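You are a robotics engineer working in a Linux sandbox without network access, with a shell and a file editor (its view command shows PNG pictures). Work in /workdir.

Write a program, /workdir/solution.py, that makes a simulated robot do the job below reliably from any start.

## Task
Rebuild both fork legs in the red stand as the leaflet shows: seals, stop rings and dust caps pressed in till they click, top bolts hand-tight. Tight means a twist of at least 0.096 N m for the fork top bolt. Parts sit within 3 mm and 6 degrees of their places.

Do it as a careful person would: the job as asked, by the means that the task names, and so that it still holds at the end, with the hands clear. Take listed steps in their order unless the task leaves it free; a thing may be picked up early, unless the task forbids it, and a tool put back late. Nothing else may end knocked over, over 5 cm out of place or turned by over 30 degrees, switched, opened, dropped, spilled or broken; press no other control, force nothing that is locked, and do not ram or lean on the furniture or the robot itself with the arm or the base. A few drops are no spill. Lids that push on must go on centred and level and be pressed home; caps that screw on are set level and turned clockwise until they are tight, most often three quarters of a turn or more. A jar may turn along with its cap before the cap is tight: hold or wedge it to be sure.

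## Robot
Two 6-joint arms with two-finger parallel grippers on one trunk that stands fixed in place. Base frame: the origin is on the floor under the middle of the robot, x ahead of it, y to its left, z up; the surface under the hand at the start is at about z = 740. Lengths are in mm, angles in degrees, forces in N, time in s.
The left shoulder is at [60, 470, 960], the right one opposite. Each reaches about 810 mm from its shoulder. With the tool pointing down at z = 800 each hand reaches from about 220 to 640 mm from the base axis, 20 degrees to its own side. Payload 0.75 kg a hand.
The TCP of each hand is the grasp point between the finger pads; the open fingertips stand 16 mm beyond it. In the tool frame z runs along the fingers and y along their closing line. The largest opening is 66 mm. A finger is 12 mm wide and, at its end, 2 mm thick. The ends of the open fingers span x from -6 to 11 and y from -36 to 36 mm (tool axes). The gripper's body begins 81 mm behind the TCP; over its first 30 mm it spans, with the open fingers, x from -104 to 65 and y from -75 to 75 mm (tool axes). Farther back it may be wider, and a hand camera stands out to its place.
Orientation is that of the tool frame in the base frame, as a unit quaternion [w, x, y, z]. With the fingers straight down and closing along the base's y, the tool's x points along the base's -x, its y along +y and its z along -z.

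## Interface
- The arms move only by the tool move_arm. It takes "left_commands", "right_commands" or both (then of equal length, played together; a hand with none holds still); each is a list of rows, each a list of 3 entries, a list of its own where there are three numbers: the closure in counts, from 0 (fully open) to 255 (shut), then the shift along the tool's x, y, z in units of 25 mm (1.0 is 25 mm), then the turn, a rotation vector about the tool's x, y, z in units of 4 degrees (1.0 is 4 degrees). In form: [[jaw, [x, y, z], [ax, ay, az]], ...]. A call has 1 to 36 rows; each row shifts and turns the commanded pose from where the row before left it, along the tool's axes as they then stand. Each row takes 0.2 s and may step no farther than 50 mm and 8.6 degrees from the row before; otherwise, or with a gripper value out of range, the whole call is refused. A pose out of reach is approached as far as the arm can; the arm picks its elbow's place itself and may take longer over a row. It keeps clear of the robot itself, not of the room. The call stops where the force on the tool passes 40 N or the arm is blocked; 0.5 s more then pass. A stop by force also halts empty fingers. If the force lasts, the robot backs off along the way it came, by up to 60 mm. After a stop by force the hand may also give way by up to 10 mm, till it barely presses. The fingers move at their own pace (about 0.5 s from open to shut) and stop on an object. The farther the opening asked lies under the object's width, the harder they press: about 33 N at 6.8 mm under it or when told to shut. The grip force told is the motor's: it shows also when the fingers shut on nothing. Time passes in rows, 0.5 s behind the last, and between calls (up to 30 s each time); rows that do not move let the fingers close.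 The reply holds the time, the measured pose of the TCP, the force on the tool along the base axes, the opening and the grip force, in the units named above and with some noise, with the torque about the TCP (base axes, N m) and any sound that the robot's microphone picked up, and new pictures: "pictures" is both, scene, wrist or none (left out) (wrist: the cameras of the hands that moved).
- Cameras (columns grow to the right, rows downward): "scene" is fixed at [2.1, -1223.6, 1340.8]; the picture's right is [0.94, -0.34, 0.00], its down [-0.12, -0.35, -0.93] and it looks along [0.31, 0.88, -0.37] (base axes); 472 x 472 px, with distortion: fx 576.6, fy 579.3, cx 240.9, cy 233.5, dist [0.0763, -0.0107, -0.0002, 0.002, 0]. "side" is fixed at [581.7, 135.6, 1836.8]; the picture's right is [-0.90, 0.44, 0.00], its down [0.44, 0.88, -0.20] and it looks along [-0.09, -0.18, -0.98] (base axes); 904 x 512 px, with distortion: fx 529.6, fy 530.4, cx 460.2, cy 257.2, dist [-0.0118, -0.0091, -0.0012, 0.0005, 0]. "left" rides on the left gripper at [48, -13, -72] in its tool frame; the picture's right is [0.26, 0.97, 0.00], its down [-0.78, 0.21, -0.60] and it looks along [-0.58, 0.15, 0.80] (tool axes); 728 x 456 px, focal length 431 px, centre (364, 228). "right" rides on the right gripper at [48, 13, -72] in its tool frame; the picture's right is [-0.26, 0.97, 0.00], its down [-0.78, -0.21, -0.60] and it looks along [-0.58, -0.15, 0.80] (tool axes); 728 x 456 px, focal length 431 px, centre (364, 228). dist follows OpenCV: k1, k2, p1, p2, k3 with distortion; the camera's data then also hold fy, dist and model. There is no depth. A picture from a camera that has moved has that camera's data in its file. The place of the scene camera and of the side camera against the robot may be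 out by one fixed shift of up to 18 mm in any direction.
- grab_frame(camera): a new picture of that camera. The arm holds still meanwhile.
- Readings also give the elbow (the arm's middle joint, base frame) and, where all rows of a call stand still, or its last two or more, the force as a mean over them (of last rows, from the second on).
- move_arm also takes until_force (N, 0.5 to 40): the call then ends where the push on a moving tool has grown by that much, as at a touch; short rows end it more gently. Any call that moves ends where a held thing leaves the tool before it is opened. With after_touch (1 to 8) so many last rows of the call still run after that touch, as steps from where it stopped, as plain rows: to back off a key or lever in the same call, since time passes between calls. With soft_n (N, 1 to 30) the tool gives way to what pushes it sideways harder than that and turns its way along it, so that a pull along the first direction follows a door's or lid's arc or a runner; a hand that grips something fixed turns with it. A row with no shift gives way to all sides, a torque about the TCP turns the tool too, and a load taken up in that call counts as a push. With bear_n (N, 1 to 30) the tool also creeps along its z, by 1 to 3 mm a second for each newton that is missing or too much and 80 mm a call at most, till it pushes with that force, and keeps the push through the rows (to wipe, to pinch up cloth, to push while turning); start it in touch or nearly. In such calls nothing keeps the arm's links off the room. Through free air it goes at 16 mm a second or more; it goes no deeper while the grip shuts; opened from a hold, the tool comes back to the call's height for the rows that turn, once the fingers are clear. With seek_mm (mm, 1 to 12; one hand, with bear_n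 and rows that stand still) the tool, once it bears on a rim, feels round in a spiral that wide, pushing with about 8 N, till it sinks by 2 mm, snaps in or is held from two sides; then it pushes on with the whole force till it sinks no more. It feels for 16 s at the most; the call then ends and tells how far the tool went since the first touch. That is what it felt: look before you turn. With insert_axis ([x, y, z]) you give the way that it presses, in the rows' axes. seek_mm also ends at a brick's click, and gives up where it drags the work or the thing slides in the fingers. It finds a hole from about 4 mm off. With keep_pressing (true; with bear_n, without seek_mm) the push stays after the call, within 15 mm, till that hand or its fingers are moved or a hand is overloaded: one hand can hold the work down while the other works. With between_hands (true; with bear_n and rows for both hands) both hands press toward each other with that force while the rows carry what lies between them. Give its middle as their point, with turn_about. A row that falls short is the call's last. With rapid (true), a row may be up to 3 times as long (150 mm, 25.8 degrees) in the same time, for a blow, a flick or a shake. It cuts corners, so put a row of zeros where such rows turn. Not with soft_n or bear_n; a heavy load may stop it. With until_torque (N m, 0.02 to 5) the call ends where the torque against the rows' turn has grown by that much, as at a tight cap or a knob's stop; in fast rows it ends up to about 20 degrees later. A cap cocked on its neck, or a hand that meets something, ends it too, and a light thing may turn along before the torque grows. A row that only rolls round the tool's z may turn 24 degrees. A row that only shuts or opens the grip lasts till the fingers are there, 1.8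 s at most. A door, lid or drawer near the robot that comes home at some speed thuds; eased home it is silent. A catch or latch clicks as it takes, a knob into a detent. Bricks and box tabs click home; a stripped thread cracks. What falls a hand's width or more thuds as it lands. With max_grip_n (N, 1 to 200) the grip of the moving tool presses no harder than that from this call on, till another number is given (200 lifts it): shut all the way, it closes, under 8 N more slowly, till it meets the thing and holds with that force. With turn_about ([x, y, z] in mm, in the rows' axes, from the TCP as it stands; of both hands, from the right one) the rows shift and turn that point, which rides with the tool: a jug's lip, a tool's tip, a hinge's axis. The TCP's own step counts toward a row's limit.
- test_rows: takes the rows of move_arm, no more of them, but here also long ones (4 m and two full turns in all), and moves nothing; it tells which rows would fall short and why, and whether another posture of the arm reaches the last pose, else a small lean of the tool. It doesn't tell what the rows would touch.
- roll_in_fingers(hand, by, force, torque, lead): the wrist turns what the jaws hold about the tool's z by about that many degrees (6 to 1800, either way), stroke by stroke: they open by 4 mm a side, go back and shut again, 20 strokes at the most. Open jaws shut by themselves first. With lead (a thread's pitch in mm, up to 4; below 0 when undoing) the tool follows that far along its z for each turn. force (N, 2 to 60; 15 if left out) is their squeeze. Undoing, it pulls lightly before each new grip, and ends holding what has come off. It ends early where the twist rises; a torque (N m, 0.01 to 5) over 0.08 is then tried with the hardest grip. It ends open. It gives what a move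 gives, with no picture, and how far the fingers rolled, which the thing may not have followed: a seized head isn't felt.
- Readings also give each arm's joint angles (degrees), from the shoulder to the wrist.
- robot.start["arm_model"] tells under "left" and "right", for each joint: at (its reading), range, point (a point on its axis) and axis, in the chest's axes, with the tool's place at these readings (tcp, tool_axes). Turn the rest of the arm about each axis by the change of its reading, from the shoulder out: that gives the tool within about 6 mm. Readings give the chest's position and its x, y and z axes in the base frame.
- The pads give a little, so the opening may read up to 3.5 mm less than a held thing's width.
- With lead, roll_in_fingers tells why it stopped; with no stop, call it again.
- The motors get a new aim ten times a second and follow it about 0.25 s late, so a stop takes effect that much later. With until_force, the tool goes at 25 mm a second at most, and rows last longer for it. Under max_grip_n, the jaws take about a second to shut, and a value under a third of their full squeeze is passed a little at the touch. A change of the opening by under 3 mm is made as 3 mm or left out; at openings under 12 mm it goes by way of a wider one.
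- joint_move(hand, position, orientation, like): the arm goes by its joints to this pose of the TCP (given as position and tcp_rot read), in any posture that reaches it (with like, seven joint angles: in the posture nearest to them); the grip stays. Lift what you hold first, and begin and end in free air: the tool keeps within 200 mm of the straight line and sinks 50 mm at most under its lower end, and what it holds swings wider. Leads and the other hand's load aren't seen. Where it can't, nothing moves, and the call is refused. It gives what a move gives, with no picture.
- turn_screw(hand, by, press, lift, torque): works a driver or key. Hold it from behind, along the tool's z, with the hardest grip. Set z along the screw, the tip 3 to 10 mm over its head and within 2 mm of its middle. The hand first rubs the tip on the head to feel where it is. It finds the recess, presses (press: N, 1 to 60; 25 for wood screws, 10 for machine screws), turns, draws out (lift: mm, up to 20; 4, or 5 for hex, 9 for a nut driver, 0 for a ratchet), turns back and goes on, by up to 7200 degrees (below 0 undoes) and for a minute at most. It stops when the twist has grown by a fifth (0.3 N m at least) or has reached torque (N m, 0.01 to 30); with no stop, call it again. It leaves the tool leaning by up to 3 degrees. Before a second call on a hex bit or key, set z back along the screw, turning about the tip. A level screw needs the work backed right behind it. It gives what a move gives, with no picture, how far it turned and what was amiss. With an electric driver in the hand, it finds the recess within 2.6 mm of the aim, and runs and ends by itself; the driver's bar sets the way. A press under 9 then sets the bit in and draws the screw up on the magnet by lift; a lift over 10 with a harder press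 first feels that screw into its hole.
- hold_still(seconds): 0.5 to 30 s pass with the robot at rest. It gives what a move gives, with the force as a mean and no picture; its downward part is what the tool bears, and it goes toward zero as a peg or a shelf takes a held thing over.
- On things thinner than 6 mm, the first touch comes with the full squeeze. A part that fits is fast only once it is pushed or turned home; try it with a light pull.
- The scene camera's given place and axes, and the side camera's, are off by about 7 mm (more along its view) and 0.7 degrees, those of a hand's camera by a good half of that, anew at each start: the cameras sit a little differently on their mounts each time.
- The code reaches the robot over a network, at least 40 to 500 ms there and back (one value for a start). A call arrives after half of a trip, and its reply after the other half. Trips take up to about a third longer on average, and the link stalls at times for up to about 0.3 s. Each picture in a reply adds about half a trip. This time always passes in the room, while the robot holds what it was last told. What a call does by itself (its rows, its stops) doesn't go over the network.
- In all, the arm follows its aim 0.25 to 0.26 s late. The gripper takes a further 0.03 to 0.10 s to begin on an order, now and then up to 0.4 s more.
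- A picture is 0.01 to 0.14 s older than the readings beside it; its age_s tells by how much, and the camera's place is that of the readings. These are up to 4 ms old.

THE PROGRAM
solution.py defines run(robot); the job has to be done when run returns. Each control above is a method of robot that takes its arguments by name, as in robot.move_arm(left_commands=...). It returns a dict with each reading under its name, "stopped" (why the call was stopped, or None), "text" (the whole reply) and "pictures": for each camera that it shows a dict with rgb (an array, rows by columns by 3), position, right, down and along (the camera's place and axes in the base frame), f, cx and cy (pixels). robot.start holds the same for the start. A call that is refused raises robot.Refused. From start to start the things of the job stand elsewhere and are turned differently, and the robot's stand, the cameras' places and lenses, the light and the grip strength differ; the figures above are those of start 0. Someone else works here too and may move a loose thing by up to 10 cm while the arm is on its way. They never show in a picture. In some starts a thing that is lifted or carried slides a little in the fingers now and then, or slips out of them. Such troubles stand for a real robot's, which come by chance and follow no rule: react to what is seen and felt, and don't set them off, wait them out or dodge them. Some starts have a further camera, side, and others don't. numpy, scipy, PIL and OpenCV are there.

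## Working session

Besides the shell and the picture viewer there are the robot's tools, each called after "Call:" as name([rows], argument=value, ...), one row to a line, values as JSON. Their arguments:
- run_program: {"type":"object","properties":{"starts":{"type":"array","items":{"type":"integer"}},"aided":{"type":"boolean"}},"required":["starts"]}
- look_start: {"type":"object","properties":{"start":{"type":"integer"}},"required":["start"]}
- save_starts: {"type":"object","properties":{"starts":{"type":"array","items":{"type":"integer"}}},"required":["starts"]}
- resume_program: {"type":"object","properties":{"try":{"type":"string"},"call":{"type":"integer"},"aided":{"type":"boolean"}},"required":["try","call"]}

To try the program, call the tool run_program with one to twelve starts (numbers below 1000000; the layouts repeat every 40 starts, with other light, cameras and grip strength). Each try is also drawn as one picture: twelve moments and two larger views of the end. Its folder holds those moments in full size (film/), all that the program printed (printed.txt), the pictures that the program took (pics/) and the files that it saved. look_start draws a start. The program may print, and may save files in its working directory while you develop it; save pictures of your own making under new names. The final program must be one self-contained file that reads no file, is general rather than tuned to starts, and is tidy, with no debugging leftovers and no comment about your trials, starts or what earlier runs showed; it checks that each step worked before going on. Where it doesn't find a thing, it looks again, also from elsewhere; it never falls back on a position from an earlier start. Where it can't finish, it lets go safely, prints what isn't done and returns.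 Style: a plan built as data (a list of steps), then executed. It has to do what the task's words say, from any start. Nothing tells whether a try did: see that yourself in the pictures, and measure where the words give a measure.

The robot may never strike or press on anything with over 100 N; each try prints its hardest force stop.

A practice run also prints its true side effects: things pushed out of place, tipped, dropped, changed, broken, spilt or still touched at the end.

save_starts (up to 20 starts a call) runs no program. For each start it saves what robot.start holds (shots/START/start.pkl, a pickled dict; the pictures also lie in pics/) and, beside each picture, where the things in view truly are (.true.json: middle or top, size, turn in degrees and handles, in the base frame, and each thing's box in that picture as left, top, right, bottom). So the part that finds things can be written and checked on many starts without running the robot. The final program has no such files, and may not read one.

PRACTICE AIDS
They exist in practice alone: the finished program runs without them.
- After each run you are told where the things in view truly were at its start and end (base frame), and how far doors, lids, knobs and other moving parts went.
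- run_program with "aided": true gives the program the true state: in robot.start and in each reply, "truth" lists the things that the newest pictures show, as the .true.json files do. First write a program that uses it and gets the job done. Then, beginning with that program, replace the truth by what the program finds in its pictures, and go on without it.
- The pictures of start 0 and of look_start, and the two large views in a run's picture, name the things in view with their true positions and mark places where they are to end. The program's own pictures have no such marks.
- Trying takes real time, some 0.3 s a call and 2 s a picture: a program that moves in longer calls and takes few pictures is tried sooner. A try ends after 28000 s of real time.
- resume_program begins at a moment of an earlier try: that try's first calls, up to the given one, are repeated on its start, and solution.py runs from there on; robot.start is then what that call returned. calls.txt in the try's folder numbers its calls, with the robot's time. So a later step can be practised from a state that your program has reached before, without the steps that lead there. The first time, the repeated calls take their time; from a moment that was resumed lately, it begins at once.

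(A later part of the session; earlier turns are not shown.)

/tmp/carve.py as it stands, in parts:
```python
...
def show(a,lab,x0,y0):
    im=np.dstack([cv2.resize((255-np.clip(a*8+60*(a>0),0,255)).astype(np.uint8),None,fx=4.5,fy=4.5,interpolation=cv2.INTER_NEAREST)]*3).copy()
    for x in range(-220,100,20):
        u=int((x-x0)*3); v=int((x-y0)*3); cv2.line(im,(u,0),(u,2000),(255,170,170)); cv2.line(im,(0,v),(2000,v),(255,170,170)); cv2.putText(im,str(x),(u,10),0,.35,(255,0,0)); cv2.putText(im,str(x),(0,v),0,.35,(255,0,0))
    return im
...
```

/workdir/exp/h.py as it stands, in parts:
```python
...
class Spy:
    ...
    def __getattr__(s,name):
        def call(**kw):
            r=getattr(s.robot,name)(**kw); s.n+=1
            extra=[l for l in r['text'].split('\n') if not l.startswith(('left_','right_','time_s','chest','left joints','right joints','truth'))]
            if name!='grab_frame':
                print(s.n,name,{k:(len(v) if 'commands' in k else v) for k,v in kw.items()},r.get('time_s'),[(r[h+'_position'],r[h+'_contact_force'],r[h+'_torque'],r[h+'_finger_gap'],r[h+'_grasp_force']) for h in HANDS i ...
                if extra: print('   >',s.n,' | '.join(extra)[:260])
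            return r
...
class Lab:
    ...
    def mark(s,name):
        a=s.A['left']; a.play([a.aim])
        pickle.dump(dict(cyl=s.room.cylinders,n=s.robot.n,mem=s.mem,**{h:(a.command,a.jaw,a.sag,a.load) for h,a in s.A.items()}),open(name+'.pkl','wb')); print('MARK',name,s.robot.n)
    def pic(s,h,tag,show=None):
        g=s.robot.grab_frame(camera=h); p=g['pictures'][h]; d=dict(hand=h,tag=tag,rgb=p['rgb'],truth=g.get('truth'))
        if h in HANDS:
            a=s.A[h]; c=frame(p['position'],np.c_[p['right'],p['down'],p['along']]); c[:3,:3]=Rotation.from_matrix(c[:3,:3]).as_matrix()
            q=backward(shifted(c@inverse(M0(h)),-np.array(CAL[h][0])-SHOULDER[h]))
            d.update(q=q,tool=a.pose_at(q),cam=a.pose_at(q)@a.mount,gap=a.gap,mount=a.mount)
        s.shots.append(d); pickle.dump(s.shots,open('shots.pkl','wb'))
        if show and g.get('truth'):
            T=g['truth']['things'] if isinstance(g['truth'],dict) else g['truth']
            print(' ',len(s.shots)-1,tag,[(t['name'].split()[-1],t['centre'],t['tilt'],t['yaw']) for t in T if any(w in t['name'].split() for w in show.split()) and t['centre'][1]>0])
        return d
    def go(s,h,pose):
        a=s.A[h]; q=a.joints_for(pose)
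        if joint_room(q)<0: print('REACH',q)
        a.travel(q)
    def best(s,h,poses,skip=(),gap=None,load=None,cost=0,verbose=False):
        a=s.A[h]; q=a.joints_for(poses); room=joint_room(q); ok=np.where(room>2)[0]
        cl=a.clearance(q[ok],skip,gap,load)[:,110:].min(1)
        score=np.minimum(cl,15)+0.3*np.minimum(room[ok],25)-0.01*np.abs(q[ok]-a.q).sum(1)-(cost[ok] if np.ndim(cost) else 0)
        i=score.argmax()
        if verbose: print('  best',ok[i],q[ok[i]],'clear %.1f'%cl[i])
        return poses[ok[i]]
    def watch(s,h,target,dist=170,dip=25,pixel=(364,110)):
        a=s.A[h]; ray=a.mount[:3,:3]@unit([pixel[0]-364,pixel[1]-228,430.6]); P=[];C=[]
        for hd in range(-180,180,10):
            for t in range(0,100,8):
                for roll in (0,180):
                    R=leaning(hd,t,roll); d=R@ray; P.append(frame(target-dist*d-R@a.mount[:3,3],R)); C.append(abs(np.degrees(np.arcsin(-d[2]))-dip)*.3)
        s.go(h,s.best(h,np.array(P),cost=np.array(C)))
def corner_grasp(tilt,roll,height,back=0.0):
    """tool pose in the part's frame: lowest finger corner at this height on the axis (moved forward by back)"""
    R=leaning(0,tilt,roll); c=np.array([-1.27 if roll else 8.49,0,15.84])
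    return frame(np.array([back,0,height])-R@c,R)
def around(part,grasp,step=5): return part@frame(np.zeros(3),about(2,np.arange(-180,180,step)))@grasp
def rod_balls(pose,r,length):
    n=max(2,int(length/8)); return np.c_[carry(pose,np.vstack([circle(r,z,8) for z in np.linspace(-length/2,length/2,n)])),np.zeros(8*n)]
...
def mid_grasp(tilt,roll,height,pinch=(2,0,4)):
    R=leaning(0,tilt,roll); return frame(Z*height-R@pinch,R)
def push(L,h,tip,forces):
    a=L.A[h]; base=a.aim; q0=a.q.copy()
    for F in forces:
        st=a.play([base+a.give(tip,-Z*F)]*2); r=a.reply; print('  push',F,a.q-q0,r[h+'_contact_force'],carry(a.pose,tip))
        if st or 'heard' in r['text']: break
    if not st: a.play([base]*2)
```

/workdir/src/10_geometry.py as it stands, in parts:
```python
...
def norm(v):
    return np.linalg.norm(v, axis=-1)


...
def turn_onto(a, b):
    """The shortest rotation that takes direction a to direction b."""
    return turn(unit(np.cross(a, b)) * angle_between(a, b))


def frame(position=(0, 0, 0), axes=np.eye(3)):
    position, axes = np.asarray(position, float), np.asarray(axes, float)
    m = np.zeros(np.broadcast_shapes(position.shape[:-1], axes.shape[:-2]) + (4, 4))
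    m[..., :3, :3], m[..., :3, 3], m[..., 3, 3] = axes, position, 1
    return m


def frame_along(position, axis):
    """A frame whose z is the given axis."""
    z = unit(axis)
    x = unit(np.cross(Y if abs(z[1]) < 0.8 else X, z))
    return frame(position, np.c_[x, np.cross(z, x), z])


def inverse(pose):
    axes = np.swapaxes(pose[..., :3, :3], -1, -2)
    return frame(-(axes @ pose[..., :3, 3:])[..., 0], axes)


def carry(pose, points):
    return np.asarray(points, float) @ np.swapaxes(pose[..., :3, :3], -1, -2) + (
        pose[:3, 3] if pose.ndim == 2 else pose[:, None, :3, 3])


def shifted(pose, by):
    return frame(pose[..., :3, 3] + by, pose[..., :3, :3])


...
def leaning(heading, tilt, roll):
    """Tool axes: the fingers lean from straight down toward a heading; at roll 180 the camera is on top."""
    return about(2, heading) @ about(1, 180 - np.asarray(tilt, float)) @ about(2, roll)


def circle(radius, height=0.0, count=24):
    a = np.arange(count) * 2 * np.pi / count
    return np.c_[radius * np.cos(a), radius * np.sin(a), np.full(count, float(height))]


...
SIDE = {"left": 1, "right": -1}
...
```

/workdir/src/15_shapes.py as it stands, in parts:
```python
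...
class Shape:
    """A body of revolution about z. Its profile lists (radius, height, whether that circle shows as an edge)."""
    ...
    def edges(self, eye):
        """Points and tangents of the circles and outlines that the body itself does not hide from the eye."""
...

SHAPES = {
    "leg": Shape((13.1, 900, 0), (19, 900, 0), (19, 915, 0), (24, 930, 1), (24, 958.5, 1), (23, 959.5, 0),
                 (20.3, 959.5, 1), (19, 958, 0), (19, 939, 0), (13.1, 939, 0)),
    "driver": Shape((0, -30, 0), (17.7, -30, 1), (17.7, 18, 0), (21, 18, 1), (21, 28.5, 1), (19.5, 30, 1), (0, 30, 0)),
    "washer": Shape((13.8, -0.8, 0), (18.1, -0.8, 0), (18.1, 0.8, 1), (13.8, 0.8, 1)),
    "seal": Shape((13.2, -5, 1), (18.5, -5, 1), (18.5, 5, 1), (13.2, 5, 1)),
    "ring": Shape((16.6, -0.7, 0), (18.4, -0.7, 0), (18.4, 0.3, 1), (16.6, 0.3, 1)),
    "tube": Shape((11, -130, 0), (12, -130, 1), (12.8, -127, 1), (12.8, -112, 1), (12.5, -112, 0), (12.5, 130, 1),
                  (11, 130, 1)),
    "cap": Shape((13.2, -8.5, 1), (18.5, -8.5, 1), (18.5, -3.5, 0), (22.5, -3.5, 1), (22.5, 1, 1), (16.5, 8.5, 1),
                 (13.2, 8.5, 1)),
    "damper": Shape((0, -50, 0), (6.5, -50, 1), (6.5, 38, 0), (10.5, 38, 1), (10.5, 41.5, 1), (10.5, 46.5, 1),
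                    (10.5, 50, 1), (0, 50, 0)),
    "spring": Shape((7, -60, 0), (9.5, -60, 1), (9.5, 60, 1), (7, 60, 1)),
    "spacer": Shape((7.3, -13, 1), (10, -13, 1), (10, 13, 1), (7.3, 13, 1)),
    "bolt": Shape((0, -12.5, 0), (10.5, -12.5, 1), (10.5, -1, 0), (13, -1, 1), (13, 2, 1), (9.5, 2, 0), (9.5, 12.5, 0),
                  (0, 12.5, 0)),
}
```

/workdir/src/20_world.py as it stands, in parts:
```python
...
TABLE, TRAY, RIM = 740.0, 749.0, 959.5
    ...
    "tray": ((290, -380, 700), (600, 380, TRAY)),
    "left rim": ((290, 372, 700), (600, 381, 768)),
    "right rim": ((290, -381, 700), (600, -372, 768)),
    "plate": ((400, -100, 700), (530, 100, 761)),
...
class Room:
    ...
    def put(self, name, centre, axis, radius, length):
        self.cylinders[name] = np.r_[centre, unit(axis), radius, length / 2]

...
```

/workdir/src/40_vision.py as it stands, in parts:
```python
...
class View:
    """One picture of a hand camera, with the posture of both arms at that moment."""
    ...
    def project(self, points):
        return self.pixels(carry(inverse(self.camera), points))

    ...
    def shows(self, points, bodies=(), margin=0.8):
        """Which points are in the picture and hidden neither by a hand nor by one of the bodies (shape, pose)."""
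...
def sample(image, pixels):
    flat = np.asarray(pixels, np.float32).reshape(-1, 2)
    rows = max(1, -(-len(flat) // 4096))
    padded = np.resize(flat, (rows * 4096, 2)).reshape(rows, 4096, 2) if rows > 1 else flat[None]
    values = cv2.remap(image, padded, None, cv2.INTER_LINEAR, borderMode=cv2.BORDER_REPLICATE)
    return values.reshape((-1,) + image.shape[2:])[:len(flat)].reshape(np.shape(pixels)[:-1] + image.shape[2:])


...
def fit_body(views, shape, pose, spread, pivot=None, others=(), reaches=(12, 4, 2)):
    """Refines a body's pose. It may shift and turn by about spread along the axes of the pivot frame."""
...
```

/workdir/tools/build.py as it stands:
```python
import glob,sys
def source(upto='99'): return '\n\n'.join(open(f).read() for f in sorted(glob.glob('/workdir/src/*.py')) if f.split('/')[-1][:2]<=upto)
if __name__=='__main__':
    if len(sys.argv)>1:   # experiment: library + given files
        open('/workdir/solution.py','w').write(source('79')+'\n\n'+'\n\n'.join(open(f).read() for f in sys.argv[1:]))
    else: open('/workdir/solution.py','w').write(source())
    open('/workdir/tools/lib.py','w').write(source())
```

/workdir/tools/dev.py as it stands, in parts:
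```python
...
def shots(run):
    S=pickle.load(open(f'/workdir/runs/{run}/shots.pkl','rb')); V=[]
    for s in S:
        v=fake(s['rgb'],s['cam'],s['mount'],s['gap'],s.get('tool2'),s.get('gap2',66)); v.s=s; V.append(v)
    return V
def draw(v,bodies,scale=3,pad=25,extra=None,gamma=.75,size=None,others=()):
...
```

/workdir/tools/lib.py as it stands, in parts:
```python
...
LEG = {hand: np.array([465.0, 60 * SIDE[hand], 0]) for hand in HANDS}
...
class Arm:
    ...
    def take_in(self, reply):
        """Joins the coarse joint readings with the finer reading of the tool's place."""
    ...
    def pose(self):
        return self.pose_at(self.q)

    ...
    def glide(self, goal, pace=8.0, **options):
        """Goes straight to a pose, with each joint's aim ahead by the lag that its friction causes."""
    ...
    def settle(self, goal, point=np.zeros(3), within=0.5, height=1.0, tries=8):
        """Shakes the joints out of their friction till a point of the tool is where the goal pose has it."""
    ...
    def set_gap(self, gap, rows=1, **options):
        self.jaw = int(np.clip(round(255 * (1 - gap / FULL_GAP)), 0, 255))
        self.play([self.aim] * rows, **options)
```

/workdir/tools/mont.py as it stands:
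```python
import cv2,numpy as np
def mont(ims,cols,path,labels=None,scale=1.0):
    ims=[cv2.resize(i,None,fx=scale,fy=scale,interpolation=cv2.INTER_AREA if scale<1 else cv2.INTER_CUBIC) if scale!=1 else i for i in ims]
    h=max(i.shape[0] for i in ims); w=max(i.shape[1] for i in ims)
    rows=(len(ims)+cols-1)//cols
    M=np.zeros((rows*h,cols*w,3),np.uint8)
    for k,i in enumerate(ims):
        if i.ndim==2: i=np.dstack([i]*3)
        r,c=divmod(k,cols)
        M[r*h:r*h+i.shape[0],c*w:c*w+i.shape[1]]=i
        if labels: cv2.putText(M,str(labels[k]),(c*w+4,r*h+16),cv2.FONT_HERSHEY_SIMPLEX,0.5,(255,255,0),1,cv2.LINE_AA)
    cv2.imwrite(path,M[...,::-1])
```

View /workdir/view/a.png

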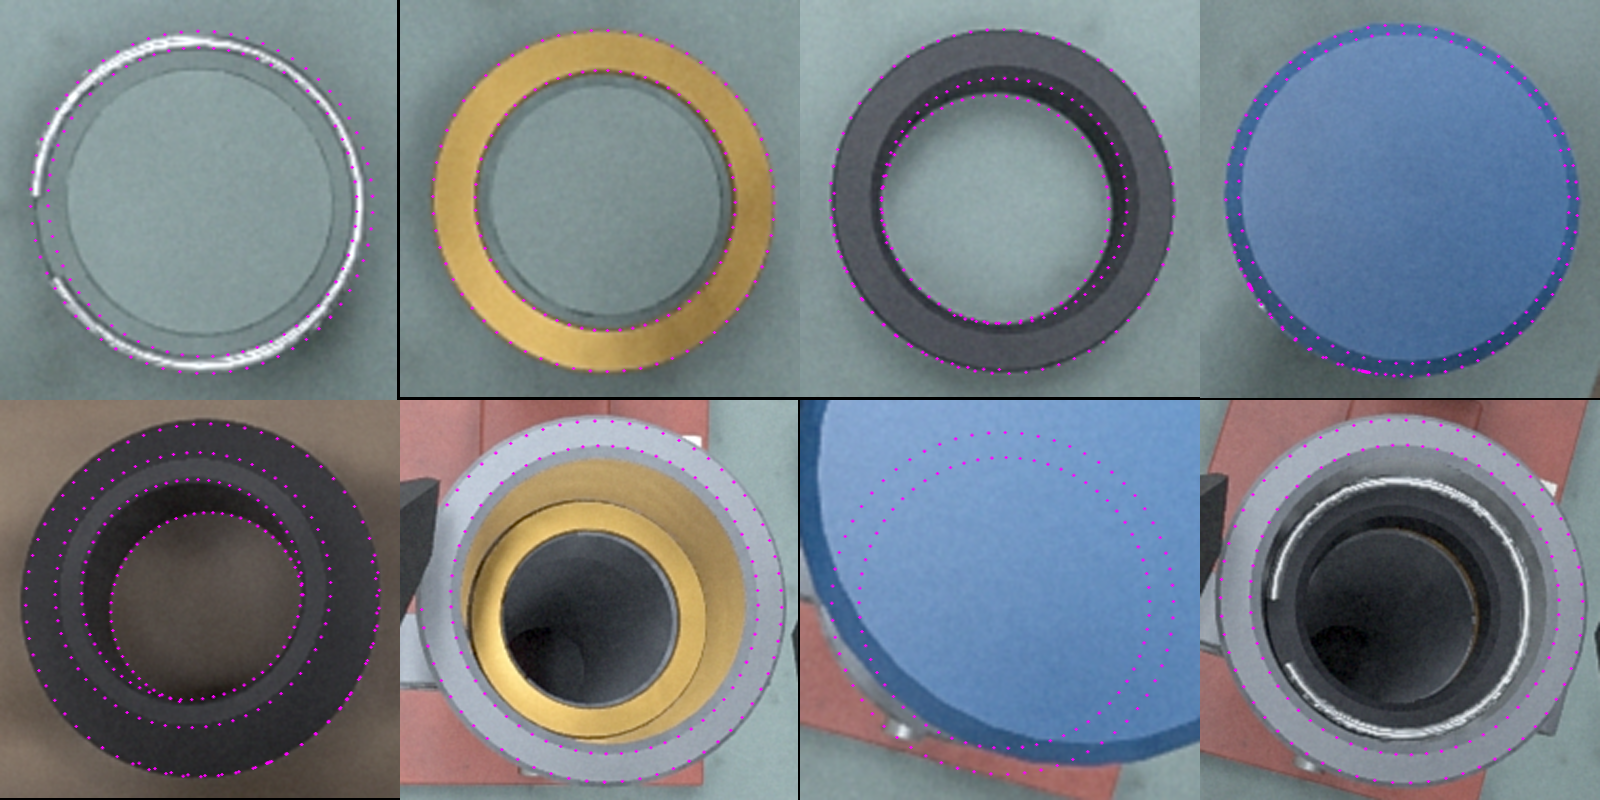

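```bash
cd /workdir && export OMP_NUM_THREADS=1 && cat >> tools/dev.py <<'EOF'
def radial(v,pose,z,r0,r1,others=()):
    rs=np.arange(r0,r1,.05); P=np.array([carry(pose,circle(r,z,180)) for r in rs]); ok=v.shows(P[-1],others)&v.shows(P[0],others)
    C=sample(v.image,v.project(P.reshape(-1,3)).reshape(len(rs),180,2))[:,ok]; g=np.median(norm(C[6:]-C[:-6]),1)
    return [(round(float(rs[i+3]),2),round(float(g[i]),2)) for i in range(2,len(g)-2) if g[i]==g[max(0,i-6):i+7].max() and g[i]>.15]
EOF
cat > /tmp/m2.py <<'EOF'
exec(open('/workdir/tools/dev.py').read())
V=shots('014_start0'); W=shots('009_start0'); U=shots('015_start0')
leg=frame(LEG['left'])
S={'ring':Shape((16.8,-.8,0),(18.4,-.8,0),(18.4,0,1),(16.8,0,1)),'washer':SHAPES['washer'],'seal':Shape((13.2,-5,0),(18.5,-5,0),(18.5,5,1),(14.4,5,1),(13.2,2,0)),'driver':SHAPES['driver'],
 'cap':Shape((13.2,-8.5,1),(18.5,-8.5,0),(22.5,-3,1),(22.5,-1,0),(15.8,8.5,1),(13.2,8.5,1)),'leg':Shape((19,940,0),(24.2,940,0),(24.2,959,1),(20.2,959.5,1)),'spacer':SHAPES['spacer'],'bolt':SHAPES['bolt']}
for v,name,P,zs in ((V[1],'ring',frame([327,270,764]),(0,)),(V[2],'ring',frame([327,270,764]),(0,)),(W[1],'washer',frame([327,135,764]),(.8,)),(W[2],'washer',frame([327,135,764]),(.8,)),(W[11],'seal',frame([499,313,754]),(5,0,-5)),(W[12],'seal',frame([499,313,754]),(5,0,-5)),(V[9],'driver',frame([335,0,779]),(30,)),(U[28],'cap',frame([305,-439,749]),(8.5,0,-3,-8.5)),(U[29],'cap',frame([305,-439,749]),(8.5,0,-3,-8.5)),(W[9],'leg',leg,(959.5,940.6)),(V[8],'leg',leg,(959.5,954,952)),(U[7],'spacer',frame([312,63,762]),(13,-13)),(U[8],'spacer',frame([312,63,762]),(13,-13))):
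    Q,sh,n=fit_body([v],S[name],P,[3,3,.05,.1,.1,.01],reaches=(20,8,4,2))
    print(name,Q[:3,3]-P[:3,3],round(sh,2),n,'h',(v.camera[:3,3]-Q[:3,3]).round())
    for z in zs: print('    ',z,radial(v,Q,z,5 if name=='spacer' else 11,13 if name=='spacer' else 26.5))
EOF
timeout 200 python3 /tmp/m2.py
```

```text
ring [-0.43  0.67 -0.  ] 0.53 68 h [ 18.  11. 129.]
     0 [(14.1, 1.0), (14.75, 0.33), (16.85, 3.22), (17.85, 2.73)]
ring [-0.68  0.53 -0.01] 0.55 71 h [ 18.  11. 101.]
     0 [(14.25, 1.0), (14.8, 0.47), (16.9, 3.17), (17.4, 3.47), (17.95, 2.88)]
washer [-0.    0.37 -0.01] 1.0 128 h [ 20.   4. 129.]
     0.8 [(12.1, 1.04), (13.9, 2.29), (17.95, 1.6)]
washer [-0.11  0.45 -0.01] 1.0 128 h [ 20.   4. 100.]
     0.8 [(12.05, 1.23), (13.9, 2.97), (18.0, 2.63)]
seal [-0.55  1.17  0.02] 1.0 144 h [ 10.  16. 131.]
     5 [(11.65, 0.43), (13.0, 1.1), (14.5, 1.35), (18.5, 2.72)]
     0 [(13.1, 2.1), (14.3, 0.8), (15.45, 0.38), (18.9, 0.52), (19.6, 1.0)]
     -5 [(11.4, 0.24), (13.45, 2.67), (15.2, 0.34), (18.95, 0.19), (21.0, 0.29)]
seal [-0.77  1.04 -0.  ] 1.0 144 h [ 10.  18. 102.]
     5 [(13.05, 1.26), (14.45, 1.56), (18.45, 3.85), (19.85, 0.16)]
     0 [(13.05, 2.39), (14.45, 0.74), (16.0, 0.16), (18.7, 0.53), (20.1, 0.28)]
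     -5 [(11.45, 0.23), (13.45, 3.46), (16.0, 0.19), (18.0, 0.39), (20.45, 0.17), (21.05, 0.17), (22.1, 0.18)]
driver [ 1.52 -5.26  0.02] 0.79 127 h [  6.  22. 149.]
     30 [(19.25, 1.35), (20.9, 1.3)]
cap [0.75 0.56 0.02] 0.67 145 h [ 20.  13. 122.]
     8.5 [(13.2, 0.9), (13.7, 0.83), (16.0, 0.76), (21.05, 0.23), (22.2, 0.21)]
     0 [(11.4, 0.33), (12.6, 0.26), (15.7, 0.65), (22.8, 0.8), (23.5, 0.94)]
     -3 [(12.3, 0.58), (12.75, 0.51), (15.6, 0.37), (16.2, 0.3), (23.0, 0.16), (24.4, 0.2)]
     -8.5 [(13.4, 1.1), (15.4, 0.2)]
cap [0.84 0.41 0.01] 0.53 110 h [21.  9. 97.]
     8.5 [(13.15, 1.3), (13.75, 1.09), (15.95, 0.99), (20.85, 0.33)]
     0 [(12.8, 0.29), (15.5, 0.28), (16.25, 0.31), (22.75, 0.17), (24.1, 0.22)]
     -3 [(12.25, 0.73), (15.2, 0.2), (16.6, 0.15), (17.65, 0.2)]
     -8.5 [(13.6, 1.2), (14.9, 0.18)]
leg [-0.1   0.08 -0.  ] 0.79 96 h [  14.   16. 1065.]
     959.5 [(12.05, 0.36), (13.6, 0.24), (14.35, 0.25), (14.9, 0.25), (18.5, 1.22), (20.25, 1.2), (23.95, 1.66), (24.45, 1.19)]
     940.6 [(13.6, 3.13), (14.3, 1.92), (18.3, 1.65), (20.35, 0.19), (25.1, 0.62)]
leg [-0.33  0.13 -0.01] 0.89 113 h [  10.   19. 1065.]
     959.5 [(12.0, 0.52), (13.1, 0.31), (15.05, 1.35), (15.9, 2.41), (16.8, 0.86), (17.15, 0.79), (18.5, 1.42), (20.3, 1.13), (24.0, 1.74)]
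     954 [(12.1, 0.68), (13.55, 0.75), (14.75, 0.33), (17.0, 3.71), (18.25, 2.0), (20.5, 0.88), (21.9, 0.18), (25.1, 0.81), (26.0, 0.8)]
     952 [(12.5, 0.83), (14.1, 0.65), (14.65, 0.48), (17.2, 4.07), (18.35, 3.0), (20.65, 0.44), (25.4, 0.44)]
spacer [-0.11  0.06 -0.02] 0.98 226 h [ 17.  18. 136.]
     13 [(7.1, 2.63), (9.15, 0.87), (10.0, 2.65)]
     -13 [(5.95, 0.16), (7.25, 1.07), (8.85, 0.21), (9.95, 0.64)]
spacer [-0.15  0.08 -0.03] 0.82 189 h [ 16.  17. 106.]
     13 [(5.45, 0.19), (6.05, 0.18), (7.15, 3.49), (9.15, 1.01), (10.0, 3.51)]
     -13 [(7.35, 1.09), (8.7, 0.18), (9.85, 0.36)]
```

```bash
cd /workdir && export OMP_NUM_THREADS=1 && python3 - <<'EOF'
import re
p='src/15_shapes.py'; s=open(p).read()
i=s.index('SHAPES = {')
s=s[:i]+'''SHAPES = {
    "leg": Shape((13.3, 900, 0), (19, 900, 0), (19, 915, 0), (24.4, 930, 1), (24.4, 958.7, 0), (24, 959.5, 1),
                 (20.25, 959.5, 1), (19, 958, 0), (19, 939, 0), (13.3, 939, 0)),
    "driver": Shape((0, -30, 0), (17.7, -30, 1), (17.7, 18, 0), (21, 18, 1), (21, 28.5, 1), (19.25, 30, 1), (0, 30, 0)),
    "washer": Shape((13.9, -0.8, 0), (18, -0.8, 0), (18, 0.8, 1), (13.9, 0.8, 1)),
    "seal": Shape((13.4, -5, 1), (18.5, -5, 1), (18.5, 5, 1), (14.45, 5, 1), (13.4, 3, 0)),
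    "ring": Shape((16.9, -0.6, 0), (17.95, -0.6, 0), (17.95, 0, 1), (16.9, 0, 1)),
    "tube": Shape((11, -130, 0), (12, -130, 1), (12.8, -127, 1), (12.8, -112, 1), (12.5, -112, 0), (12.5, 130, 1),
                  (11, 130, 1)),
    "cap": Shape((13.5, -8.5, 1), (18.5, -8.5, 1), (18.5, -2.5, 0), (22.5, -2.5, 1), (22.5, 1, 1), (16, 8.5, 1),
                 (13.7, 8.5, 1)),
    "damper": Shape((0, -50, 0), (6.1, -50, 1), (6.1, 38, 0), (10.2, 38, 1), (10.3, 41.5, 1), (10.3, 46.5, 1),
                    (10, 50, 1), (0, 50, 0)),
    "spring": Shape((7, -60, 0), (9.5, -60, 1), (9.5, 60, 1), (7, 60, 1)),
    "spacer": Shape((7.2, -13, 1), (10, -13, 1), (10, 13, 1), (7.1, 13, 1)),
    "bolt": Shape((0, -12.5, 0), (10.3, -12.5, 1), (10.3, -1, 0), (13, -1, 1), (13, 2, 1), (9.5, 2, 0), (9.5, 12.5, 0),
                  (0, 12.5, 0)),
}
'''
open(p,'w').write(s)
p='src/20_world.py'; s=open(p).read()
s=s.replace('''    "left rim": ((290, 372, 700), (600, 381, 768)),
    "right rim": ((290, -381, 700), (600, -372, 768)),''','''    "left rim": ((290, 380, 700), (600, 390, 767)),
    "right rim": ((290, -390, 700), (600, -380, 767)),''')
open(p,'w').write(s)
EOF
cat >> exp/h.py <<'EOF'
def look(L,hands,tag,show=None):
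    a=L.A[hands[0]]; r=L.robot.move_arm(**{h+'_commands':[[L.A[h].jaw,[0,0,0],[0,0,0]]] for h in hands},pictures='wrist')
    for b in L.A.values(): b.take_in(r)
    V=[]
    for h in hands:
        b=L.A[h]; v=View(b,r['pictures'][h]); V.append(v)
        v.d=dict(hand=h,tag=tag,rgb=v.rgb,q=v.q,tool=b.pose,cam=v.camera,gap=b.gap,mount=b.mount,tool2=b.other.pose,gap2=b.other.gap,truth=r.get('truth'),bodies=[]); L.shots.append(v.d)
    if show: tell(L,r,tag,show)
    save(L); return V
def save(L): pickle.dump(L.shots,open('shots.pkl','wb'))
def things(r): return r['truth']['things'] if isinstance(r['truth'],dict) else r['truth']
def tell(L,r,tag,show): print(' ',len(L.shots)-1,tag,[(t['name'].split()[-1],t['centre'],t['tilt'],t['yaw']) for t in things(r) if any(w in t['name'].split() for w in show.split()) and t['centre'][1]>0 and t['centre'][2]>790])
def gauge(L,h,kind,target,tpose,tag,both=True,show=None,spread=(2,.5,2,1,5,1)):
    """anchors the views on the target, fits the held part; returns the arm's shift (true-believed)"""
    a=L.A[h]; V=look(L,[h,a.other.hand] if both else [h],tag,show); shape=SHAPES[kind]; part=a.pose@L.mem['held']; shifts=[]
    for v in V:
        Q,sh,n=fit_body([v],SHAPES[target],tpose,[1.5,1.5,.5,.01,.01,.01],others=[(shape,part)],reaches=(12,4,2))
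        d=Q[:3,3]-tpose[:3,3]; print('   anchor',d,round(sh,2),n); v.camera=shifted(v.camera,-d); shifts.append(-d); v.d['cam']=v.camera
    tool=V[0].tool; part=tool@L.mem['held']
    Q,sh,n=fit_body(V,shape,part,spread,pivot=tool@frame([2,0,8]),others=[(SHAPES[target],tpose)],reaches=(25,8,4,2))
    L.mem['held']=inverse(tool)@Q; tip=carry(Q,[0,0,shape.bottom])
    print('   part moved',carry(Q,[0,0,shape.bottom])-carry(part,[0,0,shape.bottom]),'share',round(sh,2),n,'tip',tip,'axis',Q[:3,2]*57.3)
    for v in V: v.d['bodies']=[(kind,Q),(target,tpose)]
    save(L); return shifts[0]
def upright(L,h,shift,tip_z):
    a=L.A[h]; part=a.pose@L.mem['held']; return part
def goal_for(L,h,kind,z,shift):
    a=L.A[h]; part=a.pose@L.mem['held']; R=turn_onto(part[:3,2],Z)@part[:3,:3]
    return frame(LEG[h]+Z*(z-SHAPES[kind].bottom)-shift,R)@inverse(L.mem['held']),carry(L.mem['held'],[0,0,SHAPES[kind].bottom])
def pick2(L,h,name,kind,part,grasp,width,force=200,up=40,gap=0,measure=True):
    a=L.A[h]; L.room.cylinders.pop(name,None); S=SHAPES[kind]
    T=L.best(h,around(part,grasp),gap=min(66,width+16),verbose=True); g=inverse(part)@T
    L.room.put(name,part[:3,3],part[:3,2],S.radius,S.length); a.jaw=int(255*(1-min(66,width+16)/66))
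    L.go(h,shifted(T,Z*45)); pt=carry(inverse(grasp),np.zeros(3)); a.settle(shifted(T,Z*30),pt,1.5,2); v,=look(L,[h],name+' hover')
    if measure:
        Q,sh,n=fit_body([v],S,part,[3,3,.1,.1,.1,.1],reaches=(25,8,4,2)); print('   found',Q[:3,3]-part[:3,3],round(sh,2),n); part=Q; T=part@g; v.d['bodies']=[(kind,Q)]
    a.glide(shifted(T,Z*1)); ok=a.settle(T,pt,.7,.7); print(name,'settled',ok,carry(a.pose,pt)-part[:3,3])
    L.room.cylinders.pop(name); before=inverse(a.pose)@part
    a.set_gap(gap,3,max_grip_n=force); print('  gap',a.gap,a.reply[h+'_grasp_force'])
    held=inverse(a.pose)@part; held[1,3]=0; L.mem['held']=held
    a.load=rod_balls(held,S.radius,S.length); a.glide(shifted(a.pose,Z*up),15); look(L,[h],name+' lifted')
    return T
def over(L,h,kind,z,grasp,watch=(150,20),dz=0):
    a=L.A[h]; S=SHAPES[kind]
    T=L.best(h,around(frame(LEG[h]+Z*(z-S.bottom)),inverse(frame(np.zeros(3),turn_onto(L.mem['held'][:3,2],inverse(grasp)[:3,2]))@L.mem['held'])),load=np.zeros((0,4)),verbose=True)
    T=frame(LEG[h]+Z*(z-S.bottom),turn_onto((T@L.mem['held'])[:3,2],Z)@(T@L.mem['held'])[:3,:3])@inverse(L.mem['held'])
    L.go(h,shifted(T,Z*20))
    if watch: L.watch(a.other.hand,LEG[h]+Z*(z+dz),watch[0],watch[1],(380,120))
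    a.settle(T,carry(L.mem['held'],[0,0,S.bottom]),1,1.5)
def park(L,h): L.go(h,frame([280,250*SIDE[h],1080],leaning(0,10,0)))
EOF
python3 - <<'EOF'
p='/workdir/exp/h.py'; s=open(p).read()
s=s.replace("score=np.minimum(cl,15)+0.3","score=np.minimum(cl,15)+20*np.minimum(cl-3,0)+0.3")
open(p,'w').write(s)
EOF
cat > tools/show.py <<'EOF'
import sys
exec(open('/workdir/tools/dev.py').read())
# show.py run idx(list/range) cols scale [crop x0,y0,x1,y1 | o (overlay, scale = size)]
V=shots(sys.argv[1]); S=[v.s for v in V]
I=list(range(len(S))) if sys.argv[2]=='all' else [j for p in sys.argv[2].split(',') for j in (range(int(p.split('-')[0]),min(len(S),int(p.split('-')[1])+1)) if '-' in p else [int(p)])]
lab=[f"{i} {S[i]['tag']}" for i in I]
if len(sys.argv)>5 and sys.argv[5]=='o':
    mont([draw(V[i],[(SHAPES[k],P) for k,P in S[i].get('bodies',[])],size=int(sys.argv[4])) if S[i].get('bodies') else cv2.resize(S[i]['rgb'],None,fx=int(sys.argv[4])/728,fy=int(sys.argv[4])/728,interpolation=cv2.INTER_AREA) for i in I],int(sys.argv[3]),'/workdir/view/a.png',lab)
else:
    c=list(map(int,sys.argv[5].split(','))) if len(sys.argv)>5 else (0,0,10000,10000)
    mont([np.ascontiguousarray(S[i]['rgb'][c[1]:c[3],c[0]:c[2]]) for i in I],int(sys.argv[3]),'/workdir/view/a.png',lab,float(sys.argv[4]))
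EOF
cat > exp/e7.py <<'EOF'
def run(robot):
    L=Lab(robot,'/workdir/runs/014_start0/ring.pkl'); a=L.A['left']; h='left'
    g=corner_grasp(55,180,-14,6)
    Tp=pick2(L,h,'driver','driver',frame([336,-4,779]),g,42)
    over(L,h,'driver',RIM+6,g)
    for k in range(2):
        s=gauge(L,h,'driver','leg',frame(LEG[h]),'driver over'); T,tip=goal_for(L,h,'driver',RIM+3,s); a.settle(T,tip,.4,1)
    a.glide(shifted(T,-Z*8),3); print('tip',carry(a.pose,tip)+s)
    push(L,h,tip,(5,10,14,18,22,26,30)); look(L,[h,'right'],'pressed')
    a.glide(shifted(T,Z*25),8); look(L,[h,'right'],'out','seal ring washer')
    L.go(h,shifted(Tp,Z*40)); a.settle(shifted(Tp,Z*8),tip,1.5,2); a.glide(shifted(Tp,Z*0),4); a.set_gap(60,2); a.load=np.zeros((0,4)); a.glide(shifted(a.pose,Z*50),15); L.room.put('driver',(335,0,779),Z,21,60)
    L.mark('p2')
    g=mid_grasp(60,180,0)
    pick2(L,h,'left tube','tube',frame_along([564,225,768],Y),g,25,up=60,measure=False)
    over(L,h,'tube',RIM+8,g,(160,20),10)
    for k in range(2):
        s=gauge(L,h,'tube','leg',frame(LEG[h]),'tube over',show='tube ring seal'); T,tip=goal_for(L,h,'tube',RIM+2,s); a.settle(T,tip,.4,1)
    L.mark('tube_over')
EOF
python3 tools/build.py exp/h.py exp/e7.py
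```

```text
(no output)
```

Call:
resume_program(try="014_start0", call=132, aided=true)

```text
start 0: the program ran to its end; ended at 554 s after 98 calls; force stops 0; side effects: fork tube is still touched; picture: runs/016_start0/film.png
truly, at the start (base frame, mm): backing washer middle [327.0, 135.0, 764.0], turned -90.0 degrees; chrome fork tube middle [564.0, 225.0, 768.0], turned 0.0 degrees; damper rod middle [394.0, 180.0, 761.0], turned 0.0 degrees; short fork spring middle [504.0, 200.0, 764.0], turned 0.0 degrees; spring spacer middle [312.0, 63.0, 762.0], turned -65.0 degrees; backing washer middle [327.0, -135.0, 764.0], turned -90.0 degrees; chrome fork tube middle [564.0, -225.0, 768.0], turned -180.0 degrees; damper rod middle [394.0, -180.0, 761.0], turned 180.0 degrees; short fork spring middle [504.0, -200.0, 764.0], turned 180.0 degrees; spring spacer middle [389.0, -430.0, 753.0], turned 122.0 degrees; fork oil seal middle [499.0, 313.0, 754.0], turned -107.0 degrees; wire stop ring middle [327.0, 270.0, 764.0], turned -90.0 degrees; fork dust cap middle [281.0, 209.0, 754.0], turned 61.0 degrees; fork top bolt middle [442.0, 270.0, 761.0], turned -159.0 degrees; fork oil seal middle [277.0, -294.0, 750.0], turned -59.0 degrees; wire stop ring middle [327.0, -270.0, 764.0], turned -90.0 degrees
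truly, at the end (base frame, mm): chrome fork tube middle [465.0, 58.0, 1092.0], turned 124.0 degrees; damper rod middle [393.0, 180.0, 761.0], turned 0.0 degrees; short fork spring middle [504.0, 200.0, 764.0], turned 0.0 degrees; spring spacer middle [312.0, 63.0, 762.0], turned -65.0 degrees; backing washer middle [327.0, -135.0, 764.0], turned -90.0 degrees; chrome fork tube middle [564.0, -225.0, 768.0], turned -180.0 degrees; damper rod middle [393.0, -180.0, 761.0], turned 180.0 degrees; short fork spring middle [504.0, -200.0, 764.0], turned -180.0 degrees; spring spacer middle [389.0, -430.0, 753.0], turned 122.0 degrees; fork oil seal middle [465.0, 60.0, 947.0], turned -112.0 degrees; wire stop ring middle [464.0, 60.0, 953.0], turned -61.0 degrees; fork dust cap middle [281.0, 209.0, 754.0], turned 61.0 degrees; fork top bolt middle [442.0, 270.0, 761.0], turned -159.0 degrees; fork oil seal middle [277.0, -294.0, 750.0], turned -59.0 degrees; wire stop ring middle [327.0, -270.0, 764.0], turned -90.0 degrees; fork dust cap middle [305.0, -439.0, 749.0], turned -173.0 degrees
  best 29 [-69.95  41.42 106.81 121.12  33.22  35.44] clear 2.8
   found [ 0.1  -2.2   0.07] 0.49 104
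driver settled False [ 0.64  0.44 -0.14]
  gap 34.6 33.1
  best 27 [-33.08  22.36  88.78 -60.06  44.17 -94.  ] clear 40.0
   anchor [-0.48 -0.    0.41] 0.76 72
   anchor [0.54 1.8  1.61] 0.76 115
   part moved [-0.64  0.97  1.59] share 0.56 230 tip [464.82  61.7  965.82] axis [ 0.21 -1.44 57.28]
   anchor [-0.71  0.01  0.43] 0.88 84
   anchor [0.44 1.37 1.52] 0.68 104
   part moved [-0.07 -0.16 -0.13] share 0.58 242 tip [465.5   59.91 962.84] axis [-0.04  0.16 57.3 ]
tip [465.82  59.99 959.91]
  push 5 [ 0.01  0.1   0.28  0.61 -0.03  0.22] [9.0, -4.1, 9.5] [464.34  61.77 956.27]
  push 10 [ 0.02  0.09  0.35  0.51 -0.08  0.2 ] [6.8, -4.9, 12.0] [464.31  61.88 956.06]
  push 14 [-0.06 -0.01  0.37  0.96 -0.27  0.08] [7.8, -6.2, 15.0] [464.33  62.18 955.95]
   > 178 heard: snap
  push 18 [-0.08  0.03  0.37  1.16 -0.24  0.17] [7.4, -6.2, 18.5] [464.14  62.36 955.24]
  9 out [('seal', [465.0, 60.0, 947.0], 0, -112.0), ('ring', [464.0, 60.0, 953.0], 0, -61.0)]
MARK p2 191
  best 69 [-17.83  44.47  85.36 -44.16  36.11 112.38] clear 40.0
left tube settled True [-0.48 -0.5  -0.05]
  gap 25.3 32.6
  best 60 [ -33.82   14.95   82.1   -53.09   45.76 -110.42] clear 40.0
  13 tube over [('tube', [465.0, 59.0, 1101.0], 1, 123.0), ('seal', [465.0, 60.0, 947.0], 0, -112.0), ('ring', [464.0, 60.0, 953.0], 0, -61.0)]
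   anchor [-0.57  0.19 -0.2 ] 0.61 73
   anchor [0.84 2.47 1.42] 0.75 142
   part moved [ 0.03  2.48 -0.57] share 0.59 178 tip [466.66  61.27 970.23] axis [-0.71 -0.23 57.3 ]
  15 tube over [('tube', [465.0, 58.0, 1094.0], 1, 123.0), ('seal', [465.0, 60.0, 947.0], 0, -112.0), ('ring', [464.0, 60.0, 953.0], 0, -61.0)]
   anchor [-0.16  0.08 -0.19] 0.75 80
   anchor [0.59 2.61 1.28] 0.78 130
   part moved [-0.25 -1.92  0.12] share 0.64 194 tip [464.86  57.46 963.21] axis [ 0.02  1.14 57.29]
MARK tube_over 230
```

```bash
cd /workdir && export OMP_NUM_THREADS=1 && timeout 100 python3 tools/show.py 016_start0 0,4,5,13,14,15,16 4 420 o
```

```text
Traceback (most recent call last):
  File "/workdir/tools/show.py", line 6, in <module>
    lab=[f"{i} {S[i]['tag']}" for i in I]
                ~^^^
IndexError: list index out of range
```

View /workdir/view/a.png

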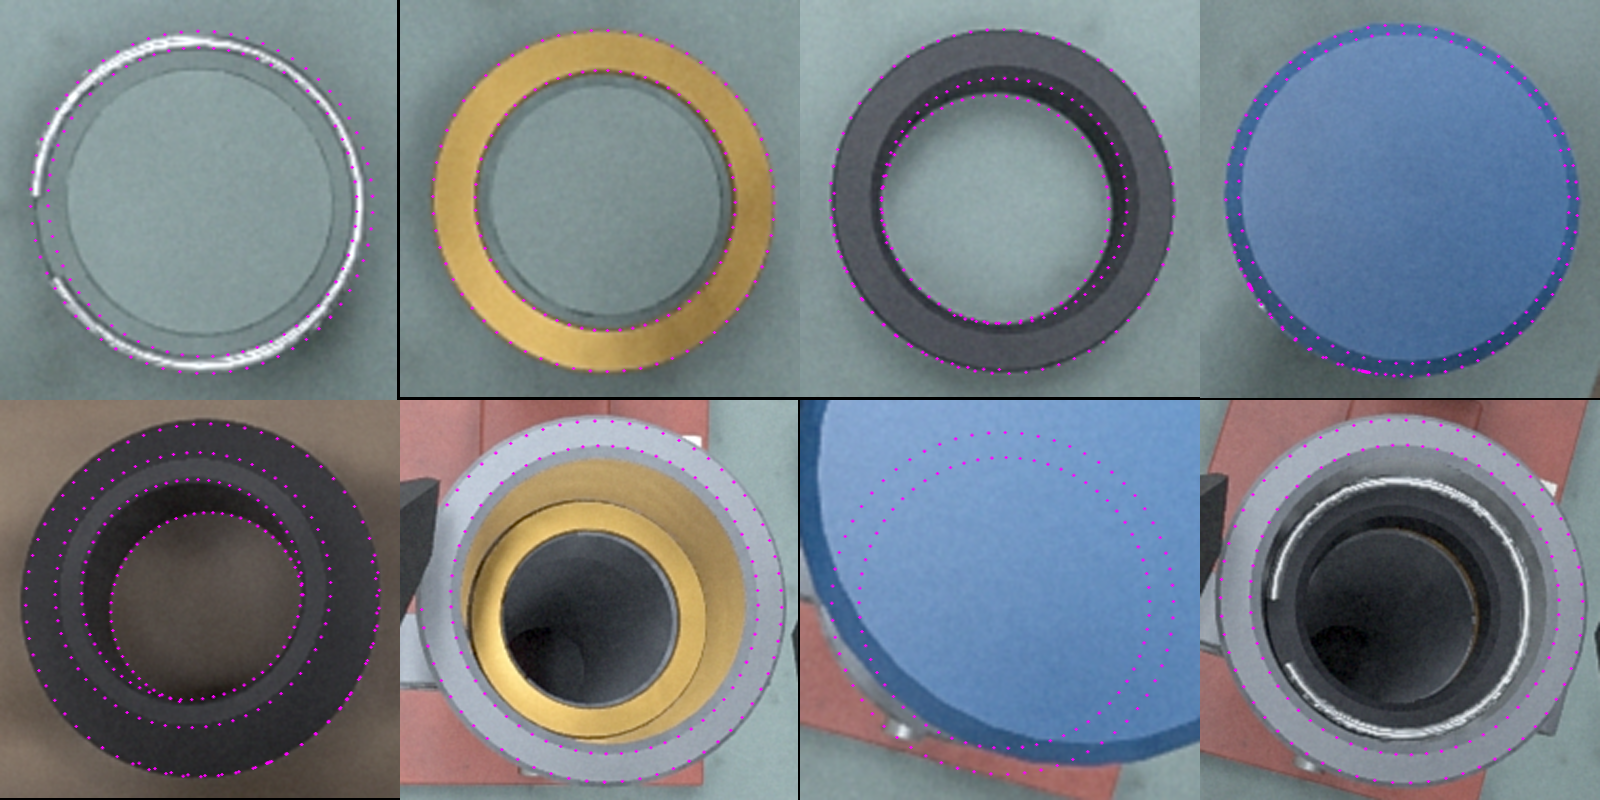

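```bash
cd /workdir && export OMP_NUM_THREADS=1 && sed -i '1a import os; os.path.exists("/workdir/view/a.png") and os.remove("/workdir/view/a.png")' tools/dev.py && timeout 100 python3 tools/show.py 016_start0 0,4,5,12,13,14,15 4 420 o
```

```text
(no output)
```

View /workdir/view/a.png

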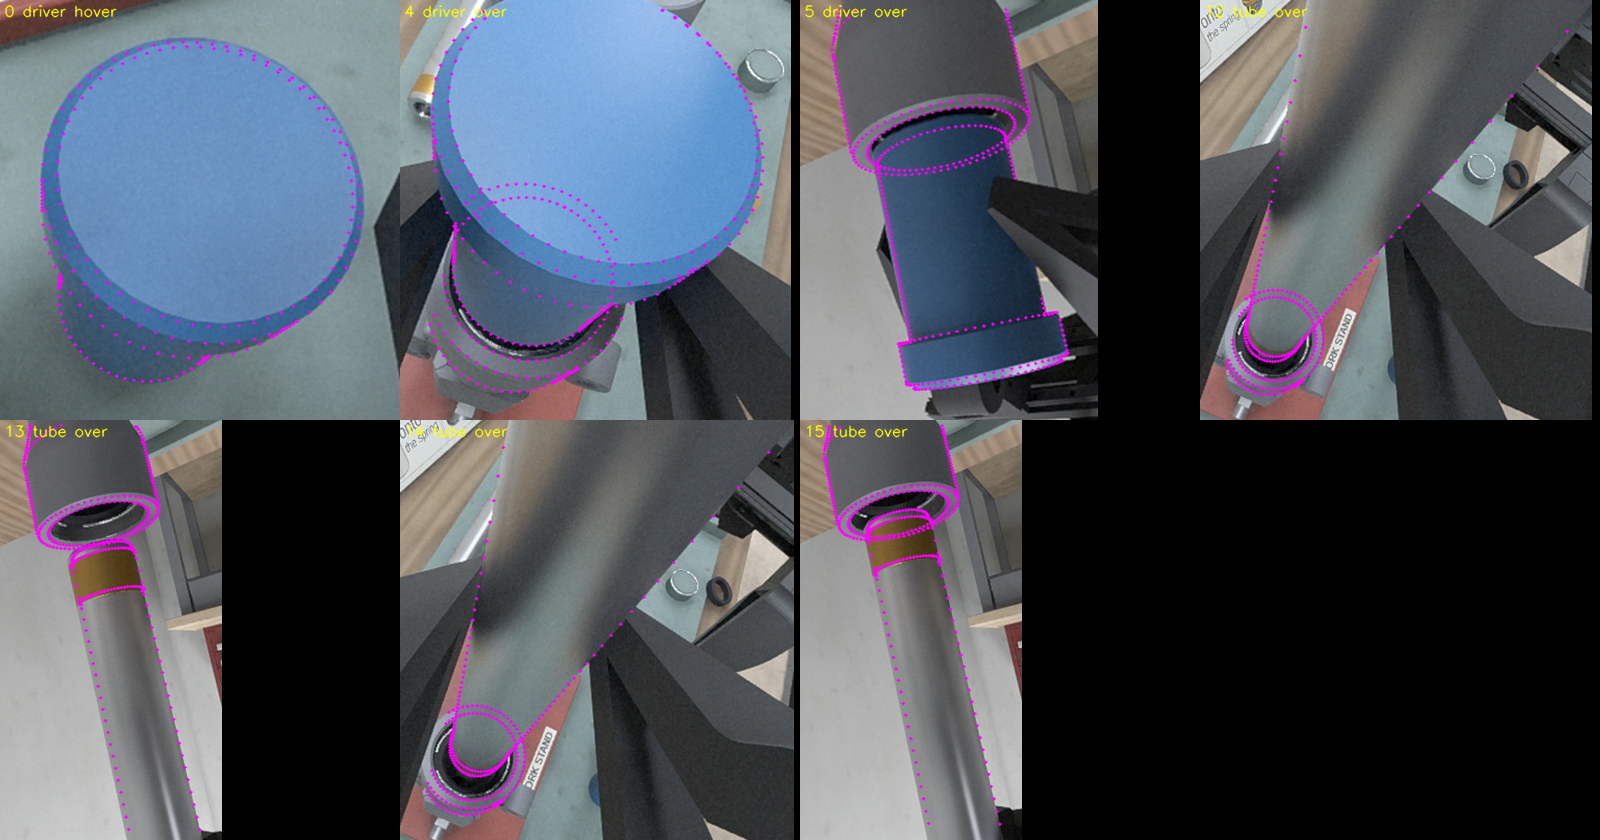

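```bash
cd /workdir && export OMP_NUM_THREADS=1 && cat > /tmp/m3.py <<'EOF'
exec(open('/workdir/tools/dev.py').read())
V=shots('016_start0'); ims=[]
for i in (14,15,12,13):
    v=V[i]; (k,P),(k2,Lg)=v.s['bodies']
    Q,sh,n=fit_body([v],SHAPES['tube'],P,[2,2,1,1,1,.01],pivot=P@frame([0,0,-130]),others=[(SHAPES['leg'],Lg)],reaches=(12,4,2))
    G,sh2,n2=fit_body([v],SHAPES['leg'],Lg,[3,3,3,.5,.5,.01],pivot=Lg@frame([0,0,959]),others=[(SHAPES['tube'],Q)])
    print(i,'cam',v.camera[:3,3],'tip',carry(Q,[0,0,-130]),Q[:3,2]*57.3,round(sh,2),'leg',carry(G,[0,0,959.5]),G[:3,2]*57.3,round(sh2,2))
    p=[]
    for S,T,o in ((SHAPES['tube'],Q,(SHAPES['leg'],G)),(SHAPES['leg'],G,(SHAPES['tube'],Q))):
        e=carry(T,S.edges(carry(inverse(T),v.camera[:3,3]))[0]); e=e[v.shows(e,[o])&(e[:,2]<1000)&(e[:,2]>915)]; p.append(e[::2])
    if i>13: ims.append(draw(v,[],extra=np.vstack(p),size=800,pad=10,gamma=.6))
mont(ims,2,'/workdir/view/a.png')
EOF
timeout 200 python3 /tmp/m3.py
```

```text
14 cam [ 464.88  104.58 1174.65] tip [464.82  57.56 963.7 ] [ 0.04  1.12 57.29] 0.81 leg [464.87  59.83 957.96] [ 0.   -0.01 57.3 ] 0.72
15 cam [ 403.51  -79.72 1021.52] tip [462.8   51.53 966.23] [-0.34 -0.09 57.3 ] 0.78 leg [464.73  59.53 959.66] [ 0.24  0.64 57.3 ] 0.77
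12 cam [ 464.32  104.86 1182.13] tip [466.52  61.05 969.58] [-0.61  0.01 57.3 ] 0.73 leg [465.07  59.78 957.26] [ 0.18 -0.07 57.3 ] 0.63
13 cam [ 403.6   -79.35 1018.15] tip [463.82  53.07 973.13] [-0.83 -0.35 57.29] 0.86 leg [464.62  59.38 959.75] [ 0.26  0.66 57.3 ] 0.72
```

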